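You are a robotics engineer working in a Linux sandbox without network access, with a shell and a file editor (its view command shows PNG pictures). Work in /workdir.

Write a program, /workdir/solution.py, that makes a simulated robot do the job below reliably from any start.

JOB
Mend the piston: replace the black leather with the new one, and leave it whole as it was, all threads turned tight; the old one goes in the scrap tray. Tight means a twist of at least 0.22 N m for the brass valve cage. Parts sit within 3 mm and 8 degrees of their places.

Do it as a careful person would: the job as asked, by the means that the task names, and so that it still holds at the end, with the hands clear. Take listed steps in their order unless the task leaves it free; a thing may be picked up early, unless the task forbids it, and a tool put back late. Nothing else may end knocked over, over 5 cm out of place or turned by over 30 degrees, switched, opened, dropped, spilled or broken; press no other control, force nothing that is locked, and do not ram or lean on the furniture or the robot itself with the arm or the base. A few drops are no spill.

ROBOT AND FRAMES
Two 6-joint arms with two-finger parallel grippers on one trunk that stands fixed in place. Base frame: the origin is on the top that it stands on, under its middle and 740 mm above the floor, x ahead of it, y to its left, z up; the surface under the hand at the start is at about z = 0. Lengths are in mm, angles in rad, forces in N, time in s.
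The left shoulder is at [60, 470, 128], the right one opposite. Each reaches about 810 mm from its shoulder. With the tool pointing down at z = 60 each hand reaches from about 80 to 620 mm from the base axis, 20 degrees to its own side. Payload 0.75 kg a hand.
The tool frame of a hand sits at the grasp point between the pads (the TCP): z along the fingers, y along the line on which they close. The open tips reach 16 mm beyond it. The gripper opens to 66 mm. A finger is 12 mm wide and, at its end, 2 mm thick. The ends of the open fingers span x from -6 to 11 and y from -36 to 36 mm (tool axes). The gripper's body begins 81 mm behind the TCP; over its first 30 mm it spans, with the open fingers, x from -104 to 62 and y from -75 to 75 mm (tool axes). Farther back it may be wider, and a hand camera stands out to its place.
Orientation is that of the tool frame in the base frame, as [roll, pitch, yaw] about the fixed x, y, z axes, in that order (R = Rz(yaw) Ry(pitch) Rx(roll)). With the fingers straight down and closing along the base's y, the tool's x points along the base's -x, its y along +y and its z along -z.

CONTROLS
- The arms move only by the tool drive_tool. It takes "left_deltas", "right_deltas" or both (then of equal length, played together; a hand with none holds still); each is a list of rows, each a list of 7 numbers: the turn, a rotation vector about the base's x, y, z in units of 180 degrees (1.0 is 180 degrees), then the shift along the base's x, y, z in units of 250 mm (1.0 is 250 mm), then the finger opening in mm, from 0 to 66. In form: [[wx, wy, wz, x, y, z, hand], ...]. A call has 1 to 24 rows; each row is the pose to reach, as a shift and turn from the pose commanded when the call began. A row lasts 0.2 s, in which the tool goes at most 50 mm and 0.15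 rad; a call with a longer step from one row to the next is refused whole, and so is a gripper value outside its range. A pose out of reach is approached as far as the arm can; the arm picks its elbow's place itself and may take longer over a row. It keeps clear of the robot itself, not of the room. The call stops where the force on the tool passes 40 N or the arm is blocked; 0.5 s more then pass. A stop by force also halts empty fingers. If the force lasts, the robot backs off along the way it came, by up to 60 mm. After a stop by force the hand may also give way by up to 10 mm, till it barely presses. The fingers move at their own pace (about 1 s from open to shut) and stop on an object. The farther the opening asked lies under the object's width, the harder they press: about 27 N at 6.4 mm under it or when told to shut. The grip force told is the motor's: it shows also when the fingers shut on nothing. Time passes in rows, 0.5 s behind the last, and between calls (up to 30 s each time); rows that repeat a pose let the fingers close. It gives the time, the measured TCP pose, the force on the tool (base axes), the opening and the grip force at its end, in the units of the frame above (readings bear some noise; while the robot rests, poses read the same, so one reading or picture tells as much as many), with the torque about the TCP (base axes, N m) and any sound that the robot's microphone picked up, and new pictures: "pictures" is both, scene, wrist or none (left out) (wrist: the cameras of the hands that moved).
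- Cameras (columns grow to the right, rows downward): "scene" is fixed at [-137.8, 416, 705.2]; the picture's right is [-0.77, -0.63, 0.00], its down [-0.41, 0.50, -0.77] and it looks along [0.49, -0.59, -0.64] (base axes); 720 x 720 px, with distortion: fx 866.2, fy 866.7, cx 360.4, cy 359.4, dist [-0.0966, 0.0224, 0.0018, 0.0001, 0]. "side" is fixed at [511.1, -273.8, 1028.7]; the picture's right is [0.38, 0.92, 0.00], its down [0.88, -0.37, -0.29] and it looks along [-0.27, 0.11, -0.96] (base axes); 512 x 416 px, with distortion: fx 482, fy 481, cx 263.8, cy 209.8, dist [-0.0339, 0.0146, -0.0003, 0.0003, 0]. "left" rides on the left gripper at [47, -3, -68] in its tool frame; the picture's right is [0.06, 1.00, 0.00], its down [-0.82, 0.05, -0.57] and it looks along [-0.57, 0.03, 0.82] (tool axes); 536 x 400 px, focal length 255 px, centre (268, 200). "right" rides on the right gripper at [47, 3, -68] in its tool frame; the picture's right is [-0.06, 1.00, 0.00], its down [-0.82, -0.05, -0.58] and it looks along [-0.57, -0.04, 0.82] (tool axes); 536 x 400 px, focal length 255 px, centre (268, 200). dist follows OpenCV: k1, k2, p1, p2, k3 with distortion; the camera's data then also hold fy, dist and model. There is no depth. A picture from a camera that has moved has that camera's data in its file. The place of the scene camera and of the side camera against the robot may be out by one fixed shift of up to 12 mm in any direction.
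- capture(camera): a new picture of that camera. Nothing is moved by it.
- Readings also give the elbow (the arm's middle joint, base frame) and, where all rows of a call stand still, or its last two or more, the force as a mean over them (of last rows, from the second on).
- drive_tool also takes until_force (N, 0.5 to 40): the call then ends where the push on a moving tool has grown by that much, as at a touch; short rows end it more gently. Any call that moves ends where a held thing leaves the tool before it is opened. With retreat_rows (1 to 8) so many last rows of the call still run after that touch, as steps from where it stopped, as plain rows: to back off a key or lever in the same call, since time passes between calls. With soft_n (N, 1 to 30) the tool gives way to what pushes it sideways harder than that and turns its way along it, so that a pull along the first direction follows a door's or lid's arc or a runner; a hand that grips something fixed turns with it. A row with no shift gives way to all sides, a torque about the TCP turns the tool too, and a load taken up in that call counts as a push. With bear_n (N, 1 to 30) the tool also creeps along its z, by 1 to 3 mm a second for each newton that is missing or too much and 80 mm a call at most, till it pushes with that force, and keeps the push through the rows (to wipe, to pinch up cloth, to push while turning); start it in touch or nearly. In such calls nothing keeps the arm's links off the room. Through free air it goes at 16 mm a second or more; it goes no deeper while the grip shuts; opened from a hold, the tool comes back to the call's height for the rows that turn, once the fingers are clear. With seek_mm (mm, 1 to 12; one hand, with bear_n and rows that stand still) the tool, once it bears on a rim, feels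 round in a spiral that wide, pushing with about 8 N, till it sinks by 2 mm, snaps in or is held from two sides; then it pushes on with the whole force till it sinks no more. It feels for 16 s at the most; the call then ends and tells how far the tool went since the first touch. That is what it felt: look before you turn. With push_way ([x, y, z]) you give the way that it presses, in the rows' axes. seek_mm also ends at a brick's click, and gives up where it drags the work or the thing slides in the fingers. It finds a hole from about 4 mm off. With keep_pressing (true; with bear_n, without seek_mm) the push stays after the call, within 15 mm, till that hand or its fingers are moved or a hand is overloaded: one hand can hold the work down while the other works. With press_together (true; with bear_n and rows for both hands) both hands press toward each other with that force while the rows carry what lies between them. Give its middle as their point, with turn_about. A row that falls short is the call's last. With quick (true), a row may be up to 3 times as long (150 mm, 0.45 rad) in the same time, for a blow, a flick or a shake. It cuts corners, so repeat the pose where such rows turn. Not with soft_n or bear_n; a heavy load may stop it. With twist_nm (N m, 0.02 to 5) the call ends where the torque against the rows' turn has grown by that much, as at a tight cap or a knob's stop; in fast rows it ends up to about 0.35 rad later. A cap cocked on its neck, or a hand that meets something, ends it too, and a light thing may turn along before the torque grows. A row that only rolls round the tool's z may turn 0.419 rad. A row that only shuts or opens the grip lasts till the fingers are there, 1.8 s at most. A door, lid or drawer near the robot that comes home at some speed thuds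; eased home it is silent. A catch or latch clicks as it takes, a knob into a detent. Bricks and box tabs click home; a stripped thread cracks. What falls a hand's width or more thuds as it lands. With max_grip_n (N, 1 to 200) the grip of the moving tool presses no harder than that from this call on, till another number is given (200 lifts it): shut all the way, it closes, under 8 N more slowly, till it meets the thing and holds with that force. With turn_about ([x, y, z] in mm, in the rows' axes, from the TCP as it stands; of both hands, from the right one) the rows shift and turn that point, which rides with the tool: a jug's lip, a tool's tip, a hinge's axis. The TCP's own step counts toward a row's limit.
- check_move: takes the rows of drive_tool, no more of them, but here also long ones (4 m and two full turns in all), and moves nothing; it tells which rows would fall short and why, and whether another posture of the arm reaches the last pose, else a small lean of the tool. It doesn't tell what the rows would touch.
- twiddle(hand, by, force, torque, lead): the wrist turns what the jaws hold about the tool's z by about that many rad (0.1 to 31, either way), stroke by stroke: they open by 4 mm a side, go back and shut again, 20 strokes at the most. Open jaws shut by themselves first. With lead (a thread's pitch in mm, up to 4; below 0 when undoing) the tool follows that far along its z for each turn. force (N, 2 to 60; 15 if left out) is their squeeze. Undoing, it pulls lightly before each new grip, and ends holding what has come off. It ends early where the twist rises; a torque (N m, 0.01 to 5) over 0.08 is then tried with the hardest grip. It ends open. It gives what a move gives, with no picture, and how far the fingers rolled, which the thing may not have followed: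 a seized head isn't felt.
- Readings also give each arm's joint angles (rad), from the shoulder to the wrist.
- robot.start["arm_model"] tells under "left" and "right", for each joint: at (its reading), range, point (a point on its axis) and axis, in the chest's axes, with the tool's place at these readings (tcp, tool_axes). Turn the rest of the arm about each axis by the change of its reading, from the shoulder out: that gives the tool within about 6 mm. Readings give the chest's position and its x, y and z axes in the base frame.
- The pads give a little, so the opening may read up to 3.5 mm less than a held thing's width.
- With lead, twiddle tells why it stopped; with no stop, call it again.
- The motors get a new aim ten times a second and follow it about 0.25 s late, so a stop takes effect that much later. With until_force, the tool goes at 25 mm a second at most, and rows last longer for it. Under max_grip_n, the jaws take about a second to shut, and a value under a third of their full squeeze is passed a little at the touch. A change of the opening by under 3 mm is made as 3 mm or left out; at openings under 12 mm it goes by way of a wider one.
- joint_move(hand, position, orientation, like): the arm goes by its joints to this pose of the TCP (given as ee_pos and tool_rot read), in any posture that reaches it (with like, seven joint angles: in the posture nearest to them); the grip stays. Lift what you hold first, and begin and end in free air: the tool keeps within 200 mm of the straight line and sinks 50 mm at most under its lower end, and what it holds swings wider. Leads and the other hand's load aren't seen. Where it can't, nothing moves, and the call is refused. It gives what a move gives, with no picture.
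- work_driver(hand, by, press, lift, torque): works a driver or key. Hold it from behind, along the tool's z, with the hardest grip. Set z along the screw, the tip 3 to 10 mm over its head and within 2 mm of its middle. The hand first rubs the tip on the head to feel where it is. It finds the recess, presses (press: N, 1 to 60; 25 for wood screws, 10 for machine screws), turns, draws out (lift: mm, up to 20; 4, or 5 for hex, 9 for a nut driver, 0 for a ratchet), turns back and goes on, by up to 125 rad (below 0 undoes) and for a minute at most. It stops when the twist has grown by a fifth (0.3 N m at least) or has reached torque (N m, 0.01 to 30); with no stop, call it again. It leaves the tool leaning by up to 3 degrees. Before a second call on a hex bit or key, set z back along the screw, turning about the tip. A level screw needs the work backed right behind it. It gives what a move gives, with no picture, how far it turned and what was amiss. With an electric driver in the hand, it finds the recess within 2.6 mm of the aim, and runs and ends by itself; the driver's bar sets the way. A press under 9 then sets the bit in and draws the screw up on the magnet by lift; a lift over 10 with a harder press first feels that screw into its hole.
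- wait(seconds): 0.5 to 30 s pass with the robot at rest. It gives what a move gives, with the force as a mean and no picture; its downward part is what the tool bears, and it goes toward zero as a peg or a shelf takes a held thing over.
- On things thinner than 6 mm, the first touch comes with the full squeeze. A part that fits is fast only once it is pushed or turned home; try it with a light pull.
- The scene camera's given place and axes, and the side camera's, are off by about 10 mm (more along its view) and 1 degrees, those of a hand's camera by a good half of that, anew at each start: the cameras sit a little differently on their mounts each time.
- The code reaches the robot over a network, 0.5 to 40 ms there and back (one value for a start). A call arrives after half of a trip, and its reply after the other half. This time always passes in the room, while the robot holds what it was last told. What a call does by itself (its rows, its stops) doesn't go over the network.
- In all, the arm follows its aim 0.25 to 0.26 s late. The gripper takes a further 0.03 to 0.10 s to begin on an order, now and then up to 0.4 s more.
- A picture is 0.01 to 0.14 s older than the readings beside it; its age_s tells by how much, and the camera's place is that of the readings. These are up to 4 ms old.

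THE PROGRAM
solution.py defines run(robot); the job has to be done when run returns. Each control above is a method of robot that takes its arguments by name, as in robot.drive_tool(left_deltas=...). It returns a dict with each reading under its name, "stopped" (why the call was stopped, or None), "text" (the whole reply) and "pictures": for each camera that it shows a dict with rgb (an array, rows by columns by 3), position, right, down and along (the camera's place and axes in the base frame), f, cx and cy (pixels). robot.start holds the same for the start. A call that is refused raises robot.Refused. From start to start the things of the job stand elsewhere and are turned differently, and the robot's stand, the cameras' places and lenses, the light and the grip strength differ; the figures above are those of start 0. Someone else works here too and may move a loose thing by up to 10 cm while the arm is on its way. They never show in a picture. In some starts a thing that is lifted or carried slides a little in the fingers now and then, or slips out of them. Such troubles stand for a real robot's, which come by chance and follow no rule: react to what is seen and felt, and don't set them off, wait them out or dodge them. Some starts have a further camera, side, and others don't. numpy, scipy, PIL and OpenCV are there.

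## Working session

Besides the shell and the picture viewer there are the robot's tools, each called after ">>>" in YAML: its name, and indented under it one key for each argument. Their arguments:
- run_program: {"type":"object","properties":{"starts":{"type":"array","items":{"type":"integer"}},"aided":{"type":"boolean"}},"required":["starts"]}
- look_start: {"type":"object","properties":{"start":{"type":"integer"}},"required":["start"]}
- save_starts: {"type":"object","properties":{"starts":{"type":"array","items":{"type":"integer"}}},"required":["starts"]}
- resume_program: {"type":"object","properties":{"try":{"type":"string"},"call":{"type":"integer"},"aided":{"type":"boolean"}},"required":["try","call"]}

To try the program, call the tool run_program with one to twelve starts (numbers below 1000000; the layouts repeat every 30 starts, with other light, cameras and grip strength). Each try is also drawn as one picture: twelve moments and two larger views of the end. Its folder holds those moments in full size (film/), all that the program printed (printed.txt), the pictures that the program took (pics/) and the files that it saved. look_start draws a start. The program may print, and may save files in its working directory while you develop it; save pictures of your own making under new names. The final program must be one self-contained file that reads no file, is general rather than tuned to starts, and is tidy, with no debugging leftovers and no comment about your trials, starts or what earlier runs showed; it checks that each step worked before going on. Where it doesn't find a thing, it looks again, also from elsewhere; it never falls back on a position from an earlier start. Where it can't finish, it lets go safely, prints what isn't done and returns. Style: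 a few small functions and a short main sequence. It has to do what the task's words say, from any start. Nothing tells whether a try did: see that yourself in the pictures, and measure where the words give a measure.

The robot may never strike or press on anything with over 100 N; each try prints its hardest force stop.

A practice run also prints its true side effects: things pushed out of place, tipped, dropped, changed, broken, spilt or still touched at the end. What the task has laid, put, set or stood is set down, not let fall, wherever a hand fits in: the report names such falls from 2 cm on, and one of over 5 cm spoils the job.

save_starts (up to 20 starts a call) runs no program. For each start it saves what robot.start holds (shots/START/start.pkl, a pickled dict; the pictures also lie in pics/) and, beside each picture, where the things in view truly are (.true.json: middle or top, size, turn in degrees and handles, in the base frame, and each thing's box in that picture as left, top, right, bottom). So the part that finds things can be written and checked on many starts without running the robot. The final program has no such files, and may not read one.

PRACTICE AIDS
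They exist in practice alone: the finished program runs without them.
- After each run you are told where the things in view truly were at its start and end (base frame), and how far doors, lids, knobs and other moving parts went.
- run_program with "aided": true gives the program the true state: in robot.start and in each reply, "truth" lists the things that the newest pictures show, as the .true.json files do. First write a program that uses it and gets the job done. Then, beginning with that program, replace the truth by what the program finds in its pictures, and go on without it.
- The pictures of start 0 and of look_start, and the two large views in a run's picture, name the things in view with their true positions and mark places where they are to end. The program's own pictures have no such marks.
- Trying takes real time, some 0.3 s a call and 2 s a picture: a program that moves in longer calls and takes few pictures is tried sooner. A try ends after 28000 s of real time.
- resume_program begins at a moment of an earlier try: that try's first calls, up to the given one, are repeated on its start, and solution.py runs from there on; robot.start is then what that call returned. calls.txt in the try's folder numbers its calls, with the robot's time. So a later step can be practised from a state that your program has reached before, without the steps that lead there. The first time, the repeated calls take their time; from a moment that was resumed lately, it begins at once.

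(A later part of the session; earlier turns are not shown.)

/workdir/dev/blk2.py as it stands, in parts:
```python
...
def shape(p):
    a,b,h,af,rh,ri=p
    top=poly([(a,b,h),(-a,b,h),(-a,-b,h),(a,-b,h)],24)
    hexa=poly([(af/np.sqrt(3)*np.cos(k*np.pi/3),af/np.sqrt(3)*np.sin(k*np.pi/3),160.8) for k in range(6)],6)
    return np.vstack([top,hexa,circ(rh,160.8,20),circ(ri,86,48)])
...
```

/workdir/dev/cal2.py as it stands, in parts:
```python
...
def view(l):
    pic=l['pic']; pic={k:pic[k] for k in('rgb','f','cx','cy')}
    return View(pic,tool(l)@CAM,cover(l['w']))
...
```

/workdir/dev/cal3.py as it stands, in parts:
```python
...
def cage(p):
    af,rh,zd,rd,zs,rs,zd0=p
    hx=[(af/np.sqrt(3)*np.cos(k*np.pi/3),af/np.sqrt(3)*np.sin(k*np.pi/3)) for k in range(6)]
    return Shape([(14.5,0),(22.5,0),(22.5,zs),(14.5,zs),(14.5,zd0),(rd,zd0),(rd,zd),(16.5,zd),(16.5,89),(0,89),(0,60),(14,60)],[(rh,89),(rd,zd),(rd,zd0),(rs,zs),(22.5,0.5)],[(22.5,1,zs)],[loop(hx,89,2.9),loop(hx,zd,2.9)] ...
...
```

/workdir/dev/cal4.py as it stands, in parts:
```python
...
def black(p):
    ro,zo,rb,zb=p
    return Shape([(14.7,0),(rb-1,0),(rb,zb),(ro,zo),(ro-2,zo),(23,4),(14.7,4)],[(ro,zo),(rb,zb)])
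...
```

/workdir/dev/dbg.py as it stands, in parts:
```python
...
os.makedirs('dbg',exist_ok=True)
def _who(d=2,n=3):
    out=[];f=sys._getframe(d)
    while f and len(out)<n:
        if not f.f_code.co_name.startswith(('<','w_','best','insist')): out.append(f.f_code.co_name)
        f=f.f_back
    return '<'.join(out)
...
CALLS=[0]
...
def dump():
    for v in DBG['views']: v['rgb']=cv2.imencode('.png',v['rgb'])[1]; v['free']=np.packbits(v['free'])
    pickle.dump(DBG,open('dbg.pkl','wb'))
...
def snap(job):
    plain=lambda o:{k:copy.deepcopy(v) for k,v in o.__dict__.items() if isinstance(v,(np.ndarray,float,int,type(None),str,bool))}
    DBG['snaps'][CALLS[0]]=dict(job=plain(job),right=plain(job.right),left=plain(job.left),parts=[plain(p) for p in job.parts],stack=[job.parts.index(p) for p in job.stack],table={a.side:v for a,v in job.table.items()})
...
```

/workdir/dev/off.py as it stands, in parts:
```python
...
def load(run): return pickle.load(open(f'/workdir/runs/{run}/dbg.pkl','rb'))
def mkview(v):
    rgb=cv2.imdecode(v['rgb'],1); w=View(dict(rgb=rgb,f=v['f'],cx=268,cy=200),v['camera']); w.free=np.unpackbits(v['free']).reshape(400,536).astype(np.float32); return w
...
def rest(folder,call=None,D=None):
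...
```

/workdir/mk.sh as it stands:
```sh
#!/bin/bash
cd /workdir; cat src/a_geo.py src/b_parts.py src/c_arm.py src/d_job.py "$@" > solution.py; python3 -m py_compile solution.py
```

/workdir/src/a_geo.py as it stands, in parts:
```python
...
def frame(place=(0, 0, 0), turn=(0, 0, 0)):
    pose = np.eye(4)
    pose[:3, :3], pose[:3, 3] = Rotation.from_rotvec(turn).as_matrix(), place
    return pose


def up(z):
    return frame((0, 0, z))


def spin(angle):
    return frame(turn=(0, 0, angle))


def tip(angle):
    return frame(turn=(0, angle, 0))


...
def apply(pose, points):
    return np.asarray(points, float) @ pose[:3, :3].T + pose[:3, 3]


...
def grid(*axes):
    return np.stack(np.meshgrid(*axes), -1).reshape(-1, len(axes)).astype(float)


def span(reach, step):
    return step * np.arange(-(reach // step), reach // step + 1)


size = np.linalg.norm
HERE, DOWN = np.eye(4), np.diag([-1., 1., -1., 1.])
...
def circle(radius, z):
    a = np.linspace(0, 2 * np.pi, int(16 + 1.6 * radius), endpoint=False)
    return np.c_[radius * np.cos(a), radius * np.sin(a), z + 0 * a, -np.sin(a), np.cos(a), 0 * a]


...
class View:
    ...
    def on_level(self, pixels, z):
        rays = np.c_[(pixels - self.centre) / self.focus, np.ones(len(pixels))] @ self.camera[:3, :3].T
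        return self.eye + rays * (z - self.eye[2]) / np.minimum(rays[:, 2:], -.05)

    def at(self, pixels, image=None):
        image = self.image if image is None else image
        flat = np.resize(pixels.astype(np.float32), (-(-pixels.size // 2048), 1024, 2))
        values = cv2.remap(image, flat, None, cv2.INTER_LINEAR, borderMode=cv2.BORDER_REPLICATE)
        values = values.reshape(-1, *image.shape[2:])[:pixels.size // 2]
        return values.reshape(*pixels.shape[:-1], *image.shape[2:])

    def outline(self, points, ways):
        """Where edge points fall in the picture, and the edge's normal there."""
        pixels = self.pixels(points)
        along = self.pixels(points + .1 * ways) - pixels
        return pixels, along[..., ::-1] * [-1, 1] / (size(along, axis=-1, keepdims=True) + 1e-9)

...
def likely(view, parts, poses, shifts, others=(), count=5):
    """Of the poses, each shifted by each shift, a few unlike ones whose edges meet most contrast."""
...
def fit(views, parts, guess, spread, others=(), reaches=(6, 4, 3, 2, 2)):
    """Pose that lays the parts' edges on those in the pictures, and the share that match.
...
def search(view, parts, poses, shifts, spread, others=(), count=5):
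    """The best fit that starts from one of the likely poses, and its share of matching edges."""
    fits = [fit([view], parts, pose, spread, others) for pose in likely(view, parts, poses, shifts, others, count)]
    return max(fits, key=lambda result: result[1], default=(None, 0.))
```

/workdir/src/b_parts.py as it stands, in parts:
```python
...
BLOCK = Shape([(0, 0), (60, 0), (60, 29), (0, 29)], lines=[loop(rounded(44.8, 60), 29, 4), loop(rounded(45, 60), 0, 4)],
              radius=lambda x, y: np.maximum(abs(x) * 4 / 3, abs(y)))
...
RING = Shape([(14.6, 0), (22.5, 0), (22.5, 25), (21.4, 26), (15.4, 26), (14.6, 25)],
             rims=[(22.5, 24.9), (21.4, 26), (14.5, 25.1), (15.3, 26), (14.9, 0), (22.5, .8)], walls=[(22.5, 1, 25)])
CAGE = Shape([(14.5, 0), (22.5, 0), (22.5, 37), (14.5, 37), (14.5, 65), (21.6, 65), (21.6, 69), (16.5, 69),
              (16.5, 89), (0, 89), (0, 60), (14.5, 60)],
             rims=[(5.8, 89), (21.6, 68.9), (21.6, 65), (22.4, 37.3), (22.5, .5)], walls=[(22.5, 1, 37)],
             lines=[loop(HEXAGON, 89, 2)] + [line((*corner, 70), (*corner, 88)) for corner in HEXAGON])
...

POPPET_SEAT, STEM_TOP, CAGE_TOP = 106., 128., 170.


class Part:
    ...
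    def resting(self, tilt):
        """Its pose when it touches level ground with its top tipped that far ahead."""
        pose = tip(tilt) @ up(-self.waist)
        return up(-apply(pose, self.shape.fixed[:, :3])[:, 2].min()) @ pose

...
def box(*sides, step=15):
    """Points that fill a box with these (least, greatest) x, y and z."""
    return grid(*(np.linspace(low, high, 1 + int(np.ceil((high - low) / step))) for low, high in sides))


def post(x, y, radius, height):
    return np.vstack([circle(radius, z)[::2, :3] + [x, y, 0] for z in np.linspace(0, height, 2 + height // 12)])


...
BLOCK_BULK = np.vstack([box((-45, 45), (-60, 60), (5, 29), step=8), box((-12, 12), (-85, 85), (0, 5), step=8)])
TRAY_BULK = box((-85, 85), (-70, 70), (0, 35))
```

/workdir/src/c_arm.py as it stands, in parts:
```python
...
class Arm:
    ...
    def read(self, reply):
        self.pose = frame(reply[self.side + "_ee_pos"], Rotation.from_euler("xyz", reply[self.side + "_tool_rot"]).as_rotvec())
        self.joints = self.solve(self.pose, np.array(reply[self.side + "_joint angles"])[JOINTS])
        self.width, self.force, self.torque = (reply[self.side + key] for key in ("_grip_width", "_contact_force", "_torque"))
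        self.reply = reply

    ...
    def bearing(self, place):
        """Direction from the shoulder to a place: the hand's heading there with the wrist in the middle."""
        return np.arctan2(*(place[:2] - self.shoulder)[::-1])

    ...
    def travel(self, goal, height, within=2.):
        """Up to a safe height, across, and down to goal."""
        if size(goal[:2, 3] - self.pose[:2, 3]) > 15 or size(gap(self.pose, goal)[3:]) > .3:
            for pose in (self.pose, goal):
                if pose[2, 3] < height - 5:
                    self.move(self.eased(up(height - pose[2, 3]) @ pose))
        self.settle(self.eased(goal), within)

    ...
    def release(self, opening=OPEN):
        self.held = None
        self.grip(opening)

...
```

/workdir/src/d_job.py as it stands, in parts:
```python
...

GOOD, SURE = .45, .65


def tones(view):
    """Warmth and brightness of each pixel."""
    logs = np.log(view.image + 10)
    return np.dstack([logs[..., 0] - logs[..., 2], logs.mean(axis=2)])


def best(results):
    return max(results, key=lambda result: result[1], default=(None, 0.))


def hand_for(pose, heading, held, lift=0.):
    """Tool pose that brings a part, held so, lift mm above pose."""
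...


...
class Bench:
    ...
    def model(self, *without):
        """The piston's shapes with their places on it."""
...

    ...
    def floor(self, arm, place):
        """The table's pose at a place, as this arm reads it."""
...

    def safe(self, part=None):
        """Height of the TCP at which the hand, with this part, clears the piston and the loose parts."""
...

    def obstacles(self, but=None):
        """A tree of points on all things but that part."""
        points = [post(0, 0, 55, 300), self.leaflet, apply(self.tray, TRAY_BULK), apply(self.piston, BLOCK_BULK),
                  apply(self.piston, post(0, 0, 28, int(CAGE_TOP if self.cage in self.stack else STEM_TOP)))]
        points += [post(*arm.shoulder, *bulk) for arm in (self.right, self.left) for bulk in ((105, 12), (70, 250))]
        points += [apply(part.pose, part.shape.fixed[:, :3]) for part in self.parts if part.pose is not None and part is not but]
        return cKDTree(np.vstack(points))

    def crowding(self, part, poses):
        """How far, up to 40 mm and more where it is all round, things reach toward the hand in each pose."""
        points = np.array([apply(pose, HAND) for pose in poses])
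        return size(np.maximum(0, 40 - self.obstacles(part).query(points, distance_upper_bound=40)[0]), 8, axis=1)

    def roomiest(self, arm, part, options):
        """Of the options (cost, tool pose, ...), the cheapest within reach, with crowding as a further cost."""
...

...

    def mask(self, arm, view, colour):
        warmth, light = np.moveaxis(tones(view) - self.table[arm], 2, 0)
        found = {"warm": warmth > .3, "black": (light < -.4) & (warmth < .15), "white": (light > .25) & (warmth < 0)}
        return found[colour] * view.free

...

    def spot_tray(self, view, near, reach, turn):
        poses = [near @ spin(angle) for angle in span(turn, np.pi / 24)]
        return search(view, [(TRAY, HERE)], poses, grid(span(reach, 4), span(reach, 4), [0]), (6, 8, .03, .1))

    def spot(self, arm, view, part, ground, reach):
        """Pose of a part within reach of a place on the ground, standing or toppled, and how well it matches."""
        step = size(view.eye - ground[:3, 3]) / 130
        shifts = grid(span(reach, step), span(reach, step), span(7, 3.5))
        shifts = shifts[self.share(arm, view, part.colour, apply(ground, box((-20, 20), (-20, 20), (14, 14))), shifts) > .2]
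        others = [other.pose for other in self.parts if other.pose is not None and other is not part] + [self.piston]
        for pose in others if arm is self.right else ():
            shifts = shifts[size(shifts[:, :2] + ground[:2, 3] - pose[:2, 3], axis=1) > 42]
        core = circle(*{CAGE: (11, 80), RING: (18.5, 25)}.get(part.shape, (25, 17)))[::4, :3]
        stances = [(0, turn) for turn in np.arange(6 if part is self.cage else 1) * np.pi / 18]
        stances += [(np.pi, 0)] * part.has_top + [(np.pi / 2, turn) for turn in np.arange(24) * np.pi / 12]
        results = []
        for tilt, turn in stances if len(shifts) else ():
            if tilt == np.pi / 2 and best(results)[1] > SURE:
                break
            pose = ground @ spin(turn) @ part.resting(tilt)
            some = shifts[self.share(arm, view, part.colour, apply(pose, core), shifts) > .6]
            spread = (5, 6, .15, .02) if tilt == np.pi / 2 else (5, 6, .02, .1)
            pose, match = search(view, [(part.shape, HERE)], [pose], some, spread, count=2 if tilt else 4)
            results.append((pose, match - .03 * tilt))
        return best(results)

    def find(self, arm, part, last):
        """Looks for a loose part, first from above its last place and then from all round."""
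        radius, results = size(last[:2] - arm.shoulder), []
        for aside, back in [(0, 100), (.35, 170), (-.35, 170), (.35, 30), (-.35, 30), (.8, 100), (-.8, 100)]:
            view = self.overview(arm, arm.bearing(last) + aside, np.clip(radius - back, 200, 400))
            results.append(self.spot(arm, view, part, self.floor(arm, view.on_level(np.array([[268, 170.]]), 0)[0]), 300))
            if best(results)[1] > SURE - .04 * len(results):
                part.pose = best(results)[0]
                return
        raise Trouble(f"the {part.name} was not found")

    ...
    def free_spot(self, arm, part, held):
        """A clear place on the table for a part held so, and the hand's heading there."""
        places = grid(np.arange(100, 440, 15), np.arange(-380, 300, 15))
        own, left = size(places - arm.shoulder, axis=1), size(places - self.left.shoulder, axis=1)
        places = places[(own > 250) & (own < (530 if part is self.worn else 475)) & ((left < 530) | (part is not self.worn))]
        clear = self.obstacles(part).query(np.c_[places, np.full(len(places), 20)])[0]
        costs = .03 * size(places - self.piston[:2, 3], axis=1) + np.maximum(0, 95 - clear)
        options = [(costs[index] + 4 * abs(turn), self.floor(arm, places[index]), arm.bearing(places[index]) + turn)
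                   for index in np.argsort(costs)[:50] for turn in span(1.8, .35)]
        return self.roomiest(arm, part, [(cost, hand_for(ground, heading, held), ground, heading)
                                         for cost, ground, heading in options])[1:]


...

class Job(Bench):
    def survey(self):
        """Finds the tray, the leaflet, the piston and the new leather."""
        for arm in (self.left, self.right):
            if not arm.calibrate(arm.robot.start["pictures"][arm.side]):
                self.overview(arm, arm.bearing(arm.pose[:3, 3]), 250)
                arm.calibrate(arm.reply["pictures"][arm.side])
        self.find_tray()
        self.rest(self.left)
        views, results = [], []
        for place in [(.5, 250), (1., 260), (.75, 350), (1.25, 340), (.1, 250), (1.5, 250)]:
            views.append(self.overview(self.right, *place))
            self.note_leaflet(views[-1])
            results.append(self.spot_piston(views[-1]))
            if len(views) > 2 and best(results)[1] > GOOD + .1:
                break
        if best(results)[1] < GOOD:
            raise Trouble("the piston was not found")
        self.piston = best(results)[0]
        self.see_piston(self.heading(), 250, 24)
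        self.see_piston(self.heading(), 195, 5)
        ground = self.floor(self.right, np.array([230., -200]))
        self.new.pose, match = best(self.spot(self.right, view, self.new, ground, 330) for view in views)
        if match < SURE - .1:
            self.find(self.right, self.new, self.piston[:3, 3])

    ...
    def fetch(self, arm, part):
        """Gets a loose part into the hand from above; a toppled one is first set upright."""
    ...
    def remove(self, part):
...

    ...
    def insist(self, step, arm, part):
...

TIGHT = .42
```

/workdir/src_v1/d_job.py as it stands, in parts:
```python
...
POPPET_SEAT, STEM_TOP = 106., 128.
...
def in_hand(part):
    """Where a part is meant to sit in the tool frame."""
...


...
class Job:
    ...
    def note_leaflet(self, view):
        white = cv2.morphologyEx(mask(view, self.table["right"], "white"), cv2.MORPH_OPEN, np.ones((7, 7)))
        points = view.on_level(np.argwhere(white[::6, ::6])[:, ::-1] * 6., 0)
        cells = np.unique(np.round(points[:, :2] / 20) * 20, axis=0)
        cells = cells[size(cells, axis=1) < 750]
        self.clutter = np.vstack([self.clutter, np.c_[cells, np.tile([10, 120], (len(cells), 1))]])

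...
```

View /workdir/pics/tones.png

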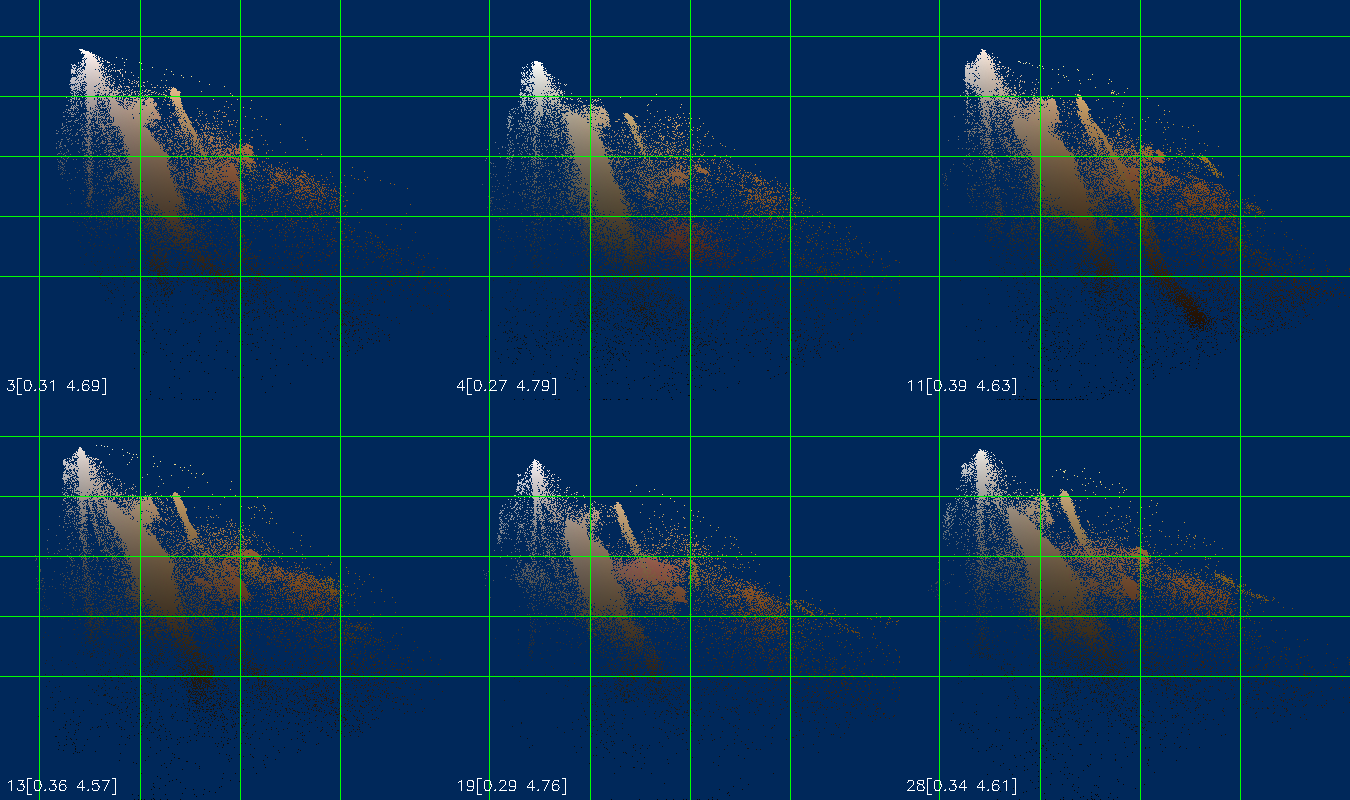

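```bash
cd /workdir && python3 - <<'EOF'
p='/workdir/src/a_geo.py'; s=open(p).read()
s=s.replace('''    def outline(self, points, ways):''','''    def hull(self, pixels):
        """A mask of the convex area round these pixels."""
        corners = cv2.convexHull(np.round(np.clip(pixels, -3000, 3000)).astype(np.int32))
        return cv2.fillConvexPoly(np.zeros_like(self.free), corners, 1)

    def share(self, mask, points, shifts):
        """For each shift, the share of the points that it brings onto the mask."""
        return self.at(self.pixels(points + shifts[:, None]), mask).mean(axis=1) if len(shifts) else np.zeros(0)

    def stands_out(self, mask, points):
        """How much more the mask fills the outline of these points than a band round it."""
        pixels = self.pixels(points)
        inside, edge, band = (self.hull(pixels.mean(axis=0) * (1 - k) + k * pixels) * self.free for k in (1, 1.1, 1.4))
        return (mask * inside).sum() / (inside.sum() + 1) - (mask * (band - edge)).sum() / ((band - edge).sum() + 1)

    def outline(self, points, ways):''')
open(p,'w').write(s)

p='/workdir/src/d_job.py'; s=open(p).read()
a=s.index('    def mask(self, arm, view, colour):'); b=s.index('    def spot_tray(')
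s=s[:a]+'''    def masks(self, arm, view):
        """Where the picture shows the leaflet and, off it, something warm in colour or black."""
        warmth, light = np.moveaxis(tones(view) - self.table[arm], 2, 0)
        white = cv2.morphologyEx((light - 1.5 * warmth > .85) * view.free, cv2.MORPH_OPEN, np.ones((9, 9)))
        patches = cv2.findContours(white.astype(np.uint8), cv2.RETR_EXTERNAL, cv2.CHAIN_APPROX_SIMPLE)[0]
        patches = [patch[:, 0] for patch in patches if cv2.contourArea(patch) > 2000]
        paper = view.hull(np.vstack(patches)) if patches else 0 * white
        hue, bare = warmth + .3 * light, view.free * (1 - paper)
        return {"paper": paper, "warm": (hue > .24) * bare, "black": ((light < -.4) & (hue < -.15)) * bare}

    def note_leaflet(self, view):
        pixels = np.argwhere(self.masks(self.right, view)["paper"][::4, ::4])[:, ::-1] * 4.
        cells = np.unique(np.round(view.on_level(pixels, 0) / 15) * 15, axis=0)
        self.leaflet = np.vstack([self.leaflet] + [cells[size(cells, axis=1) < 750] + [0, 0, z] for z in range(10, 280, 20)])

    def spot_piston(self, view):
        """Pose of the piston, found by its block, and how well it matches."""
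        middle, shifts = frame((280, -150, 0)), grid(span(260, 3), span(330, 3), [0])
        shifts = shifts[view.share(self.masks(self.right, view)["warm"], apply(middle, circle(38, 29)[::4, :3]), shifts) > .6]
        poses = [middle @ spin(angle) for angle in np.arange(-12, 12) * np.pi / 24]
        return best(fit([view], self.model(self.cage), pose, (6, 8, .04, .1), [(CAGE, pose @ up(self.cage.seat))])
                    for pose in likely(view, [(BLOCK, HERE)], poses, shifts, count=8))

'''+s[b:]
a=s.index('    def spot(self, arm'); b=s.index('    def find(self, arm')
s=s[:a]+'''    def spot(self, arm, view, part, ground, reach, toppled=True):
        """Pose of a part within reach of a place on the ground, standing or toppled, and how well it matches."""
        mask = self.masks(arm, view)[part.colour]
        for points in self.bulks(part) if arm is self.right else ():
            mask = mask * (1 - view.hull(view.pixels(points)))
        step = size(view.eye - ground[:3, 3]) / 130
        shifts = grid(span(reach, step), span(reach, step), span(7, 3.5))
        shifts = shifts[view.share(mask, apply(ground, box((-20, 20), (-20, 20), (14, 14))), shifts) > .2]
        core = circle(*{CAGE: (11, 80), RING: (18.5, 25)}.get(part.shape, (25, 17)))[::4, :3]
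        stances = [(0, turn) for turn in np.arange(6 if part is self.cage else 1) * np.pi / 18]
        stances += ([(np.pi, 0)] * part.has_top + [(np.pi / 2, turn) for turn in np.arange(24) * np.pi / 12]) * toppled
        results = []
        for tilt, turn in stances:
            lying = tilt == np.pi / 2
            if lying and best(results)[1] > SURE:
                break
            pose = ground @ spin(turn) @ part.resting(tilt)
            some = shifts[view.share(mask, apply(pose, core), shifts) > .55]
            pose, match = search(view, [(part.shape, HERE)], [pose], some, (5, 6, .15, .02) if lying else (5, 6, .02, .1),
                                 count=2 if lying else 4)
            if match and view.stands_out(mask, apply(pose, part.shape.fixed[:, :3])) > .35:
                results.append((pose, match - .1 * (tilt > 0)))
        return best(results)

'''+s[b:]
a=s.index('    def obstacles(self'); b=s.index('    def crowding(')
s=s[:a]+'''    def bulks(self, but):
        """Points on the piston, on its block and on each loose part but that one."""
        column = post(0, 0, 28, int(CAGE_TOP if self.cage in self.stack else STEM_TOP))
        loose = [apply(part.pose, part.shape.fixed[:, :3]) for part in self.parts if part.pose is not None and part is not but]
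        return [apply(self.piston, column), apply(self.piston, BLOCK_BULK), *loose]

    def obstacles(self, but):
        """A tree of points on all things but that part."""
        robot = [post(*arm.shoulder, *bulk) for arm in (self.right, self.left) for bulk in ((105, 12), (70, 250))]
        return cKDTree(np.vstack([post(0, 0, 55, 300), *robot, self.leaflet, apply(self.tray, TRAY_BULK), *self.bulks(but)]))

'''+s[b:]
s=s.replace("self.new, ground, 330) for view in views)","self.new, ground, 330, False) for view in views)")
open(p,'w').write(s)

p='/workdir/dev/dbg.py'; s=open(p).read()
s=s.replace("def _who(","_LOG=open('log.txt','w')\n_print=print\ndef print(*a,**k): _print(*a,file=_LOG,flush=True)\ndef _who(",1)
open(p,'w').write(s)
EOF
cat > src/e_run.py <<'EOF'


def run(robot):
    job = Job(robot)
    steps = [(job.remove, job.right, part) for part in (job.cage, job.upper, job.ring, job.worn)]
    steps += [(job.mount, job.right, part) for part in (job.new, job.ring, job.upper, job.cage)]
    steps += [(job.scrap, job.left, job.worn)]
    try:
        job.survey()
        while steps:
            job.insist(*steps[0])
            steps.pop(0)
        print("The piston is mended and tight, and the black leather is in the scrap tray.")
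    except (Trouble, robot.Refused) as trouble:
        print(f"Stopped: {trouble}. Not done:", ", ".join(f"{step.__name__} the {part.name}" for step, _, part in steps))
EOF
cat > dev/x1.py <<'EOF'

_run=run
START=int(os.getcwd().split('start')[-1])
def drops(robot):
    job=Job(robot); job.survey(); a=job.right; part=job.new; rng=np.random.default_rng(START)
    for i in range(4):
        job.insist(lambda p: job.fetch(a,p),a,part)
        ground,heading=job.free_spot(a,part,a.held)
        a.travel(hand_for(ground,heading,a.held,rng.uniform(120,170))@tip(rng.uniform(0,.5))@spin(0),job.safe(part))
        last=a.pose[:3,3]; a.release(); print('DROPPED',i,'call',CALLS[0]); snap(job)
        job.find(a,part,last); print('TRUTH',[(t['centre'],t['tilt']) for t in a.reply.get('truth') or [] if t['name']=='new leather'])
def run(robot):
    import traceback
    try: (drops if START in DROPS else _run)(robot)
    except Exception: print(traceback.format_exc())
    finally: dump(); _print(open('log.txt').read()[-200:])
DROPS=(19,28,4)
EOF
sed -i 's#src/d_job.py#src/d_job.py src/e_run.py#' mk.sh; ./mk.sh dev/dbg.py dev/x1.py
cat > dev/t12.py <<'EOF'
exec(open('/workdir/dev/off.py').read())
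for s in (3,4,11,13,19,28):
    f=f'021_start{s}'; D=load(f); job=rest(f,D=D); job.stack=[job.worn,job.ring,job.upper,job.cage]; job.leaflet=np.zeros((0,3))
    for p in job.parts: p.pose=None
    for v in D['views'][1:4]:
        w=mkview(v); job.note_leaflet(w); t=time.time()
        P,m=job.spot_piston(w); L,k=job.spot(job.right,w,job.new,job.floor(job.right,np.array([230.,-200])),330)
        print(s,P is not None and P[:3,3].round(),round(m,2),'|',L is not None and (L[:3,3].round(),L[2,2].round(1)),round(k,2),'%.1fs'%(time.time()-t))
    job.new.pose=L if L is not None else frame((200,-250,0))
    print('   leaflet min x',job.leaflet[:,0].min(),len(job.leaflet))
    for p in (job.cage,job.upper,job.ring,job.worn):
        job.stack.remove(p); t=time.time(); g,h=job.free_spot(job.right,p,p.in_hand()); print('   ',g[:2,3].round(),'crowd %.0f'%job.crowding(p,[hand_for(g,h,p.in_hand())])[0],'%.1fs'%(time.time()-t),end=''); p.pose=g@spin(h)
    print()
EOF
python3 dev/t12.py
```

```text
3 False 0.0 | (array([ 187., -225.,   -3.]), np.float64(1.0)) 0.65 1.3s
3 [251. -50.   1.] 0.68 | (array([ 173., -227.,    2.]), np.float64(-1.0)) 0.71 1.4s
3 [272. -67.  14.] 0.6 | (array([ 176., -222.,  -11.]), np.float64(1.0)) 0.62 1.5s
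   leaflet min x 375.0 30142
    [ 100. -140.] crowd 0 0.2s    [ 265. -320.] crowd 12 0.2s    [ 280. -215.] crowd 28 0.2s    [130.  55.] crowd 38 0.2s
4 False 0.0 | (array([ 250., -267.,   -0.]), np.float64(1.0)) 0.73 0.4s
4 [334. -71.  -7.] 0.74 | (array([ 261., -267.,   -0.]), np.float64(1.0)) 0.81 1.4s
4 [334. -77.  -9.] 0.76 | (array([ 261., -273.,    2.]), np.float64(1.0)) 0.85 1.3s
   leaflet min x 435.0 22162
    [205. -50.] crowd 0 0.1s    [ 145. -200.] crowd 0 0.2s    [ 310. -380.] crowd 0 0.2s    [145.  40.] crowd 37 0.2s
11 [ 202. -125.   -9.] 0.69 | (array([ 121., -328.,   29.]), np.float64(0.1)) 0.49 1.1s
11 [ 205. -125.   -6.] 0.77 | (array([ 122., -322.,   -1.]), np.float64(1.0)) 0.8 1.3s
11 [ 201. -124.   -7.] 0.76 | (array([461., 106.,  34.]), np.float64(-0.1)) 0.39 2.0s
   leaflet min x 240.0 40460
    [ 100. -215.] crowd 0 0.2s    [ 220. -275.] crowd 45 0.2s    [145.  -5.] crowd 37 0.2s    [280.  10.] crowd 4 0.3s
13 [ 255. -162.   -5.] 0.72 | (array([ 297., -338.,   -1.]), np.float64(1.0)) 0.75 1.2s
13 [ 253. -154.   -1.] 0.66 | (array([ 291., -327.,    0.]), np.float64(1.0)) 0.73 1.3s
13 [ 254. -159.   -4.] 0.72 | (array([ 296., -333.,   -4.]), np.float64(1.0)) 0.74 1.4s
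   leaflet min x 375.0 27958
    [ 100. -215.] crowd 0 0.2s    [160. -20.] crowd 11 0.2s    [ 100. -110.] crowd 24 0.2s    [280.  10.] crowd 0 0.2s
19 [ 360. -183.   -6.] 0.7 | (array([ 375., -357.,   -1.]), np.float64(1.0)) 0.73 1.2s
19 [ 360. -184.    0.] 0.7 | (array([ 374., -357.,    5.]), np.float64(1.0)) 0.71 1.5s
19 [ 358. -176.   -6.] 0.73 | (array([ 370., -352.,    3.]), np.float64(1.0)) 0.74 1.5s
   leaflet min x 465.0 9324
    [ 205. -200.] crowd 0 0.2s    [250. -35.] crowd 0 0.2s    [145. -95.] crowd 14 0.2s    [175.  40.] crowd 0 0.2s
28 [ 260. -197.   -8.] 0.44 | False 0.0 1.0s
28 [ 261. -168.   -0.] 0.69 | (array([354., -74.,   5.]), np.float64(1.0)) 0.7 1.5s
28 [ 259. -167.   -6.] 0.73 | (array([353., -74.,  -4.]), np.float64(1.0)) 0.81 1.3s
   leaflet min x 420.0 14630
    [ 100. -200.] crowd 0 0.2s    [175. -20.] crowd 0 0.2s    [ 280. -350.] crowd 0 0.2s    [280.  10.] crowd 0 0.3s
```

```bash
cd /workdir && python3 - <<'EOF'
p='/workdir/src/d_job.py'; s=open(p).read()
a=s.index('        places = grid(np.arange(100'); b=s.index('        return self.roomiest(arm, part, [(cost, hand_for(ground')
s=s[:a]+'''        places = grid(np.arange(80, 440, 15), np.arange(-470, 300, 15))
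        places = places[abs(size(places - arm.shoulder, axis=1) - 395) < 155]
        costs = .03 * size(places - self.piston[:2, 3], axis=1)
        for user in (arm, self.left) if part is self.worn else (arm,):
            costs += .004 * np.maximum(0, size(places - user.shoulder, axis=1) - 460) ** 2
        for height, wanted in ((20, 95), (100, 125)):
            costs += np.maximum(0, wanted - self.obstacles(part).query(np.c_[places, np.full(len(places), height)])[0])
        options = [(costs[index] + 4 * abs(turn), self.floor(arm, places[index]), arm.bearing(places[index]) + turn)
                   for index in np.argsort(costs)[:60] for turn in span(1.8, .35)]
'''+s[b:]
s=s.replace('''        self.leaflet = np.vstack([self.leaflet] + [cells[size(cells, axis=1) < 750] + [0, 0, z] for z in range(10, 280, 20)])''','''        cells = cells[size(cells, axis=1) < 750]
        self.leaflet = np.vstack([self.leaflet] + [cells + [LEAFLET_LEAN * z, 0, z] for z in range(10, 280, 20)])''')
s=s.replace("GOOD, SURE = .45, .65\n","GOOD, SURE = .45, .65  # shares of a shape's edges that a picture has to show\n")
s=s.replace("\n\nTIGHT = .42\n","")
s=s.replace("class Job(Bench):","TIGHT = .42  # N m over the free running twist: 0.22 and a margin for the joints' friction\n\n\nclass Job(Bench):")
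open(p,'w').write(s)
p='/workdir/src/b_parts.py'; s=open(p).read()
s=s.replace("POPPET_SEAT, STEM_TOP, CAGE_TOP = 106., 128., 170.\n","POPPET_SEAT, STEM_TOP, CAGE_TOP = 106., 128., 170.\nLEAFLET_LEAN = .35\n")
open(p,'w').write(s)
EOF
python3 dev/t12.py | grep crowd; ./mk.sh dev/dbg.py dev/x1.py
```

```text
    [ 260. -320.] crowd 0 0.2s    [  80. -155.] crowd 3 0.3s    [ 290. -200.] crowd 23 0.4s    [155.  70.] crowd 7 0.3s
    [ 200. -125.] crowd 0 0.2s    [ 335. -380.] crowd 0 0.2s    [  95. -230.] crowd 0 0.2s    [185.  25.] crowd 1 0.2s
    [  80. -230.] crowd 0 0.3s    [170.  55.] crowd 0 0.3s    [305.  10.] crowd 0 0.3s    [230.  10.] crowd 27 0.3s
    [  95. -200.] crowd 0 0.2s    [185.  10.] crowd 0 0.2s    [335.  -5.] crowd 0 0.3s    [125. -80.] crowd 28 0.3s
    [ 200. -215.] crowd 0 0.2s    [215. -65.] crowd 0 0.3s    [ 320. -470.] crowd 0 0.3s    [170.  55.] crowd 0 0.2s
    [  95. -200.] crowd 0 0.2s    [ 275. -350.] crowd 0 0.2s    [185.  -5.] crowd 0 0.2s    [275.  10.] crowd 2 0.3s
```

>>> run_program:
  starts: [0,1,3,11,13,19,28,4]
  aided: true

```text
start 0: the program ran to its end; ended at 895 s after 572 calls; force stops 0; side effects: none; picture: runs/022_start0/film.png
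truly, at the start (base frame, mm): piston body middle [295.0, -120.0, 61.0], turned -90.0 degrees; new leather middle [154.0, -170.0, 9.0], turned 58.0 degrees; brass spacer ring middle [295.0, -120.0, 55.0], turned -90.0 degrees; new leather middle [295.0, -120.0, 77.0], turned -90.0 degrees; brass poppet middle [295.0, -120.0, 109.0], turned -90.0 degrees; brass valve cage middle [295.0, -120.0, 116.0], turned -90.0 degrees; black leather middle [295.0, -120.0, 47.0], turned -90.0 degrees; scrap tray top [352.0, 121.0, 4.0], turned -7.0 degrees; scrap tray middle [352.0, 121.0, 15.0], turned -97.0 degrees; piston leaflet middle [536.0, -428.0, 133.0], turned -95.0 degrees
truly, at the end (base frame, mm): piston body middle [295.0, -120.0, 61.0], turned -93.0 degrees; new leather middle [295.0, -121.0, 47.0], turned -48.0 degrees; brass spacer ring middle [295.0, -121.0, 55.0], turned -96.0 degrees; new leather middle [295.0, -121.0, 77.0], turned -86.0 degrees; brass poppet middle [294.0, -120.0, 109.0], turned -93.0 degrees; brass valve cage middle [295.0, -120.0, 116.0], turned -136.0 degrees; black leather middle [360.0, 125.0, 13.0], turned 68.0 degrees; scrap tray top [352.0, 124.0, 4.0], turned -8.0 degrees; piston leaflet middle [536.0, -428.0, 133.0], turned -95.0 degrees; scrap tray middle [352.0, 124.0, 15.0], turned -98.0 degrees
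1 over ground 5.5
  [67/v56] spot<scrap<run m=0.60 [362.7 125.8   2.3] tilt[ 2.  -2.1] yaw -102 stances [0.6, 0, 0.45] 2.6s
The piston is mended and tight, and the black leather is in the scrap tray.

start 1: the program ran to its end; ended at 979 s after 663 calls; force stops 0; side effects: none; picture: runs/022_start1/film.png
truly, at the start (base frame, mm): piston body middle [295.0, -120.0, 61.0], turned -90.0 degrees; new leather middle [219.0, -283.0, 9.0], turned -19.0 degrees; brass spacer ring middle [295.0, -120.0, 55.0], turned -90.0 degrees; new leather middle [295.0, -120.0, 77.0], turned -90.0 degrees; brass poppet middle [295.0, -120.0, 109.0], turned -90.0 degrees; brass valve cage middle [295.0, -120.0, 116.0], turned -90.0 degrees; black leather middle [295.0, -120.0, 47.0], turned -90.0 degrees; scrap tray top [352.0, 77.0, 4.0], turned -5.0 degrees; piston leaflet middle [514.0, -372.0, 133.0], turned -84.0 degrees
truly, at the end (base frame, mm): piston body middle [295.0, -120.0, 61.0], turned -92.0 degrees; new leather middle [295.0, -120.0, 47.0], turned -50.0 degrees; brass spacer ring middle [296.0, -120.0, 55.0], turned -127.0 degrees; new leather middle [296.0, -120.0, 77.0], turned -87.0 degrees; brass poppet middle [295.0, -120.0, 109.0], turned -92.0 degrees; brass valve cage middle [295.0, -120.0, 116.0], turned -75.0 degrees; black leather middle [332.0, 82.0, 13.0], turned 79.0 degrees; scrap tray top [352.0, 82.0, 4.0], turned -5.0 degrees; piston leaflet middle [514.0, -372.0, 133.0], turned -84.0 degrees; scrap tray middle [352.0, 82.0, 15.0], turned -95.0 degrees
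w -1 over ground 8.3
  [72/v60] spot<scrap<run m=0.83 [332.3  86.4   4.7] tilt[ 1.3 -0.9] yaw -91 stances [0.83, 0, 0] 0.1s
The piston is mended and tight, and the black leather is in the scrap tray.

start 3: the program ran to its end; ended at 1038 s after 735 calls; force stops 0; side effects: piston worn is still touched; picture: runs/022_start3/film.png
truly, at the start (base frame, mm): piston body middle [245.0, -70.0, 61.0], turned -90.0 degrees; new leather middle [178.0, -248.0, 9.0], turned -153.0 degrees; brass spacer ring middle [245.0, -70.0, 55.0], turned -90.0 degrees; new leather middle [245.0, -70.0, 77.0], turned -90.0 degrees; brass poppet middle [245.0, -70.0, 109.0], turned -90.0 degrees; brass valve cage middle [245.0, -70.0, 116.0], turned -90.0 degrees; black leather middle [245.0, -70.0, 47.0], turned -90.0 degrees; scrap tray top [382.0, 135.0, 4.0], turned 4.0 degrees; scrap tray middle [382.0, 135.0, 15.0], turned -86.0 degrees; piston leaflet middle [480.0, -298.0, 133.0], turned -88.0 degrees
truly, at the end (base frame, mm): piston body middle [245.0, -70.0, 61.0], turned -93.0 degrees; new leather middle [246.0, -71.0, 47.0], turned 176.0 degrees; brass spacer ring middle [245.0, -69.0, 55.0], turned -156.0 degrees; new leather middle [245.0, -70.0, 77.0], turned -75.0 degrees; brass poppet middle [245.0, -69.0, 109.0], turned -86.0 degrees; brass valve cage middle [245.0, -70.0, 116.0], turned -116.0 degrees; black leather middle [382.0, 136.0, 201.0], turned 45.0 degrees; scrap tray top [382.0, 135.0, 4.0], turned 4.0 degrees; scrap tray middle [382.0, 135.0, 15.0], turned -86.0 degrees; piston leaflet middle [480.0, -298.0, 133.0], turned -88.0 degrees
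 ground to stand on
the black leather found no ground to stand on; trying again
recover black leather call 732 t=1031
Stopped: five tries with the black leather failed. Not done: w_ the black leather

start 11: the program ran to its end; ended at 967 s after 625 calls; force stops 0; side effects: piston worn is still touched; picture: runs/022_start11/film.png
truly, at the start (base frame, mm): piston body middle [195.0, -120.0, 61.0], turned -90.0 degrees; new leather middle [117.0, -317.0, 9.0], turned 80.0 degrees; brass spacer ring middle [195.0, -120.0, 55.0], turned -90.0 degrees; new leather middle [195.0, -120.0, 77.0], turned -90.0 degrees; brass poppet middle [195.0, -120.0, 109.0], turned -90.0 degrees; brass valve cage middle [195.0, -120.0, 116.0], turned -90.0 degrees; black leather middle [195.0, -120.0, 47.0], turned -90.0 degrees; scrap tray top [413.0, 164.0, 4.0], turned -13.0 degrees; piston leaflet middle [402.0, -250.0, 133.0], turned -110.0 degrees; scrap tray middle [413.0, 164.0, 15.0], turned -103.0 degrees
truly, at the end (base frame, mm): piston body middle [195.0, -120.0, 61.0], turned -90.0 degrees; new leather middle [195.0, -120.0, 47.0], turned 48.0 degrees; brass spacer ring middle [195.0, -120.0, 55.0], turned -99.0 degrees; new leather middle [195.0, -121.0, 77.0], turned -89.0 degrees; brass poppet middle [194.0, -120.0, 109.0], turned -90.0 degrees; brass valve cage middle [195.0, -120.0, 116.0], turned -110.0 degrees; black leather middle [223.0, 169.0, 324.0], turned -68.0 degrees; scrap tray top [413.0, 164.0, 4.0], turned -13.0 degrees; piston leaflet middle [402.0, -250.0, 133.0], turned -110.0 degrees; scrap tray middle [413.0, 164.0, 15.0], turned -103.0 degrees
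  TROUBLE in scrap a place is out of reach
a place is out of reach; trying again
recover black leather call 623 t=965
Stopped: five tries with the black leather failed. Not done: w_ the black leather

start 13: the program ran to its end; ended at 743 s after 478 calls; force stops 1, the hardest at 40 N; side effects: none; picture: runs/022_start13/film.png
truly, at the start (base frame, mm): piston body middle [245.0, -170.0, 61.0], turned -90.0 degrees; new leather middle [285.0, -344.0, 9.0], turned -177.0 degrees; brass spacer ring middle [245.0, -170.0, 55.0], turned -90.0 degrees; new leather middle [245.0, -170.0, 77.0], turned -90.0 degrees; brass poppet middle [245.0, -170.0, 109.0], turned -90.0 degrees; brass valve cage middle [245.0, -170.0, 116.0], turned -90.0 degrees; black leather middle [245.0, -170.0, 47.0], turned -90.0 degrees; scrap tray top [454.0, 153.0, 4.0], turned -22.0 degrees; piston leaflet middle [470.0, -342.0, 133.0], turned -95.0 degrees
truly, at the end (base frame, mm): piston body middle [245.0, -170.0, 61.0], turned -90.0 degrees; new leather middle [129.0, -314.0, 9.0], turned 48.0 degrees; brass spacer ring middle [245.0, -170.0, 51.0], turned -22.0 degrees; new leather middle [191.0, 1.0, 9.0], turned -35.0 degrees; brass poppet middle [244.0, -170.0, 109.0], turned -89.0 degrees; brass valve cage middle [100.0, -213.0, 45.0], turned 172.0 degrees; black leather middle [147.0, -74.0, 9.0], turned -53.0 degrees; scrap tray top [454.0, 153.0, 4.0], turned -22.0 degrees; piston leaflet middle [470.0, -342.0, 133.0], turned -95.0 degrees; scrap tray middle [454.0, 153.0, 15.0], turned -112.0 degrees
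59 [ 246.5 -158.5   41.6] tilt[-2. -2.] yaw 25 h=41.0 0.1s
Stopped: five tries with the spacer ring failed. Not done: w_ the spacer ring, w_ the upper leather, w_ the valve cage, w_ the black leather

start 19: the program ran to its end; ended at 178 s after 114 calls; force stops 0; side effects: none; picture: runs/022_start19/film.png
truly, at the start (base frame, mm): piston body middle [345.0, -170.0, 61.0], turned -90.0 degrees; new leather middle [369.0, -343.0, 9.0], turned 142.0 degrees; brass spacer ring middle [345.0, -170.0, 55.0], turned -90.0 degrees; new leather middle [345.0, -170.0, 77.0], turned -90.0 degrees; brass poppet middle [345.0, -170.0, 109.0], turned -90.0 degrees; brass valve cage middle [345.0, -170.0, 116.0], turned -90.0 degrees; black leather middle [345.0, -170.0, 47.0], turned -90.0 degrees; scrap tray top [345.0, 134.0, 4.0], turned 27.0 degrees; scrap tray middle [345.0, 134.0, 15.0], turned -63.0 degrees; piston leaflet middle [557.0, -364.0, 133.0], turned -95.0 degrees
truly, at the end (base frame, mm): piston body middle [345.0, -170.0, 61.0], turned -90.0 degrees; new leather middle [182.0, -171.0, 9.0], turned 68.0 degrees; brass spacer ring middle [345.0, -170.0, 55.0], turned -90.0 degrees; new leather middle [345.0, -170.0, 77.0], turned -90.0 degrees; brass poppet middle [345.0, -170.0, 109.0], turned -90.0 degrees; brass valve cage middle [345.0, -170.0, 116.0], turned -90.0 degrees; black leather middle [345.0, -170.0, 47.0], turned -90.0 degrees; scrap tray top [345.0, 134.0, 4.0], turned 27.0 degrees; scrap tray middle [345.0, 134.0, 15.0], turned -63.0 degrees
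e<drops<run
DROPPED 3 call 111
  [22/v16] spot<find<drops m=0.71 [ 196.3 -175.    -9.4] tilt[-1. -0.] yaw -0 stances [0.71, 0.67, 0] 0.3s
TRUTH [([182.0, -171.0, 9.0], 0), ([345.0, -170.0, 77.0], 0)]

start 28: the program ran to its end; ended at 160 s after 101 calls; force stops 0; side effects: none; picture: runs/022_start28/film.png
truly, at the start (base frame, mm): piston body middle [245.0, -170.0, 61.0], turned -90.0 degrees; new leather middle [337.0, -74.0, 9.0], turned -11.0 degrees; brass spacer ring middle [245.0, -170.0, 55.0], turned -90.0 degrees; new leather middle [245.0, -170.0, 77.0], turned -90.0 degrees; brass poppet middle [245.0, -170.0, 109.0], turned -90.0 degrees; brass valve cage middle [245.0, -170.0, 116.0], turned -90.0 degrees; black leather middle [245.0, -170.0, 47.0], turned -90.0 degrees; scrap tray top [379.0, 89.0, 4.0], turned 19.0 degrees; piston leaflet middle [502.0, -356.0, 133.0], turned -89.0 degrees
truly, at the end (base frame, mm): piston body middle [245.0, -170.0, 61.0], turned -90.0 degrees; new leather middle [88.0, -282.0, 9.0], turned -31.0 degrees; brass spacer ring middle [245.0, -170.0, 55.0], turned -90.0 degrees; new leather middle [245.0, -170.0, 77.0], turned -90.0 degrees; brass poppet middle [245.0, -170.0, 109.0], turned -90.0 degrees; brass valve cage middle [245.0, -170.0, 116.0], turned -90.0 degrees; black leather middle [245.0, -170.0, 47.0], turned -90.0 degrees; scrap tray top [379.0, 89.0, 4.0], turned 19.0 degrees; scrap tray middle [379.0, 89.0, 15.0], turned -71.0 degrees
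se<drops<run
DROPPED 3 call 98
  [21/v16] spot<find<drops m=0.85 [  99.5 -270.6    1. ] tilt[-1.6 -1.7] yaw 0 stances [0.85, 0.85, 0] 0.5s
TRUTH [([88.0, -282.0, 9.0], 0), ([245.0, -170.0, 77.0], 0)]

start 4: the program ran to its end; ended at 246 s after 141 calls; force stops 2, the hardest at 95 N; side effects: piston leather1 is still touched; picture: runs/022_start4/film.png
truly, at the start (base frame, mm): piston body middle [345.0, -70.0, 61.0], turned -90.0 degrees; new leather middle [261.0, -259.0, 9.0], turned 66.0 degrees; brass spacer ring middle [345.0, -70.0, 55.0], turned -90.0 degrees; new leather middle [345.0, -70.0, 77.0], turned -90.0 degrees; brass poppet middle [345.0, -70.0, 109.0], turned -90.0 degrees; brass valve cage middle [345.0, -70.0, 116.0], turned -90.0 degrees; black leather middle [345.0, -70.0, 47.0], turned -90.0 degrees; scrap tray top [515.0, 182.0, 4.0], turned 15.0 degrees; piston leaflet middle [557.0, -179.0, 133.0], turned -88.0 degrees; scrap tray middle [515.0, 182.0, 15.0], turned -75.0 degrees
truly, at the end (base frame, mm): piston body middle [345.0, -70.0, 61.0], turned -90.0 degrees; new leather middle [195.0, -118.0, 229.0], turned -20.0 degrees; brass spacer ring middle [345.0, -70.0, 55.0], turned -90.0 degrees; new leather middle [345.0, -70.0, 77.0], turned -90.0 degrees; brass poppet middle [345.0, -70.0, 109.0], turned -90.0 degrees; brass valve cage middle [345.0, -70.0, 116.0], turned -90.0 degrees; black leather middle [345.0, -70.0, 47.0], turned -90.0 degrees; scrap tray top [515.0, 182.0, 4.0], turned 15.0 degrees; piston leaflet middle [557.0, -179.0, 133.0], turned -88.0 degrees
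~~^^^^^^^^^^^^^^^^^^^^^^^^^^^^^^^^^
  File "solution.py", line 1014, in insist
    raise Trouble(f"five tries with the {part.name} failed")
<run_path>.Trouble: five tries with the new leather failed
```

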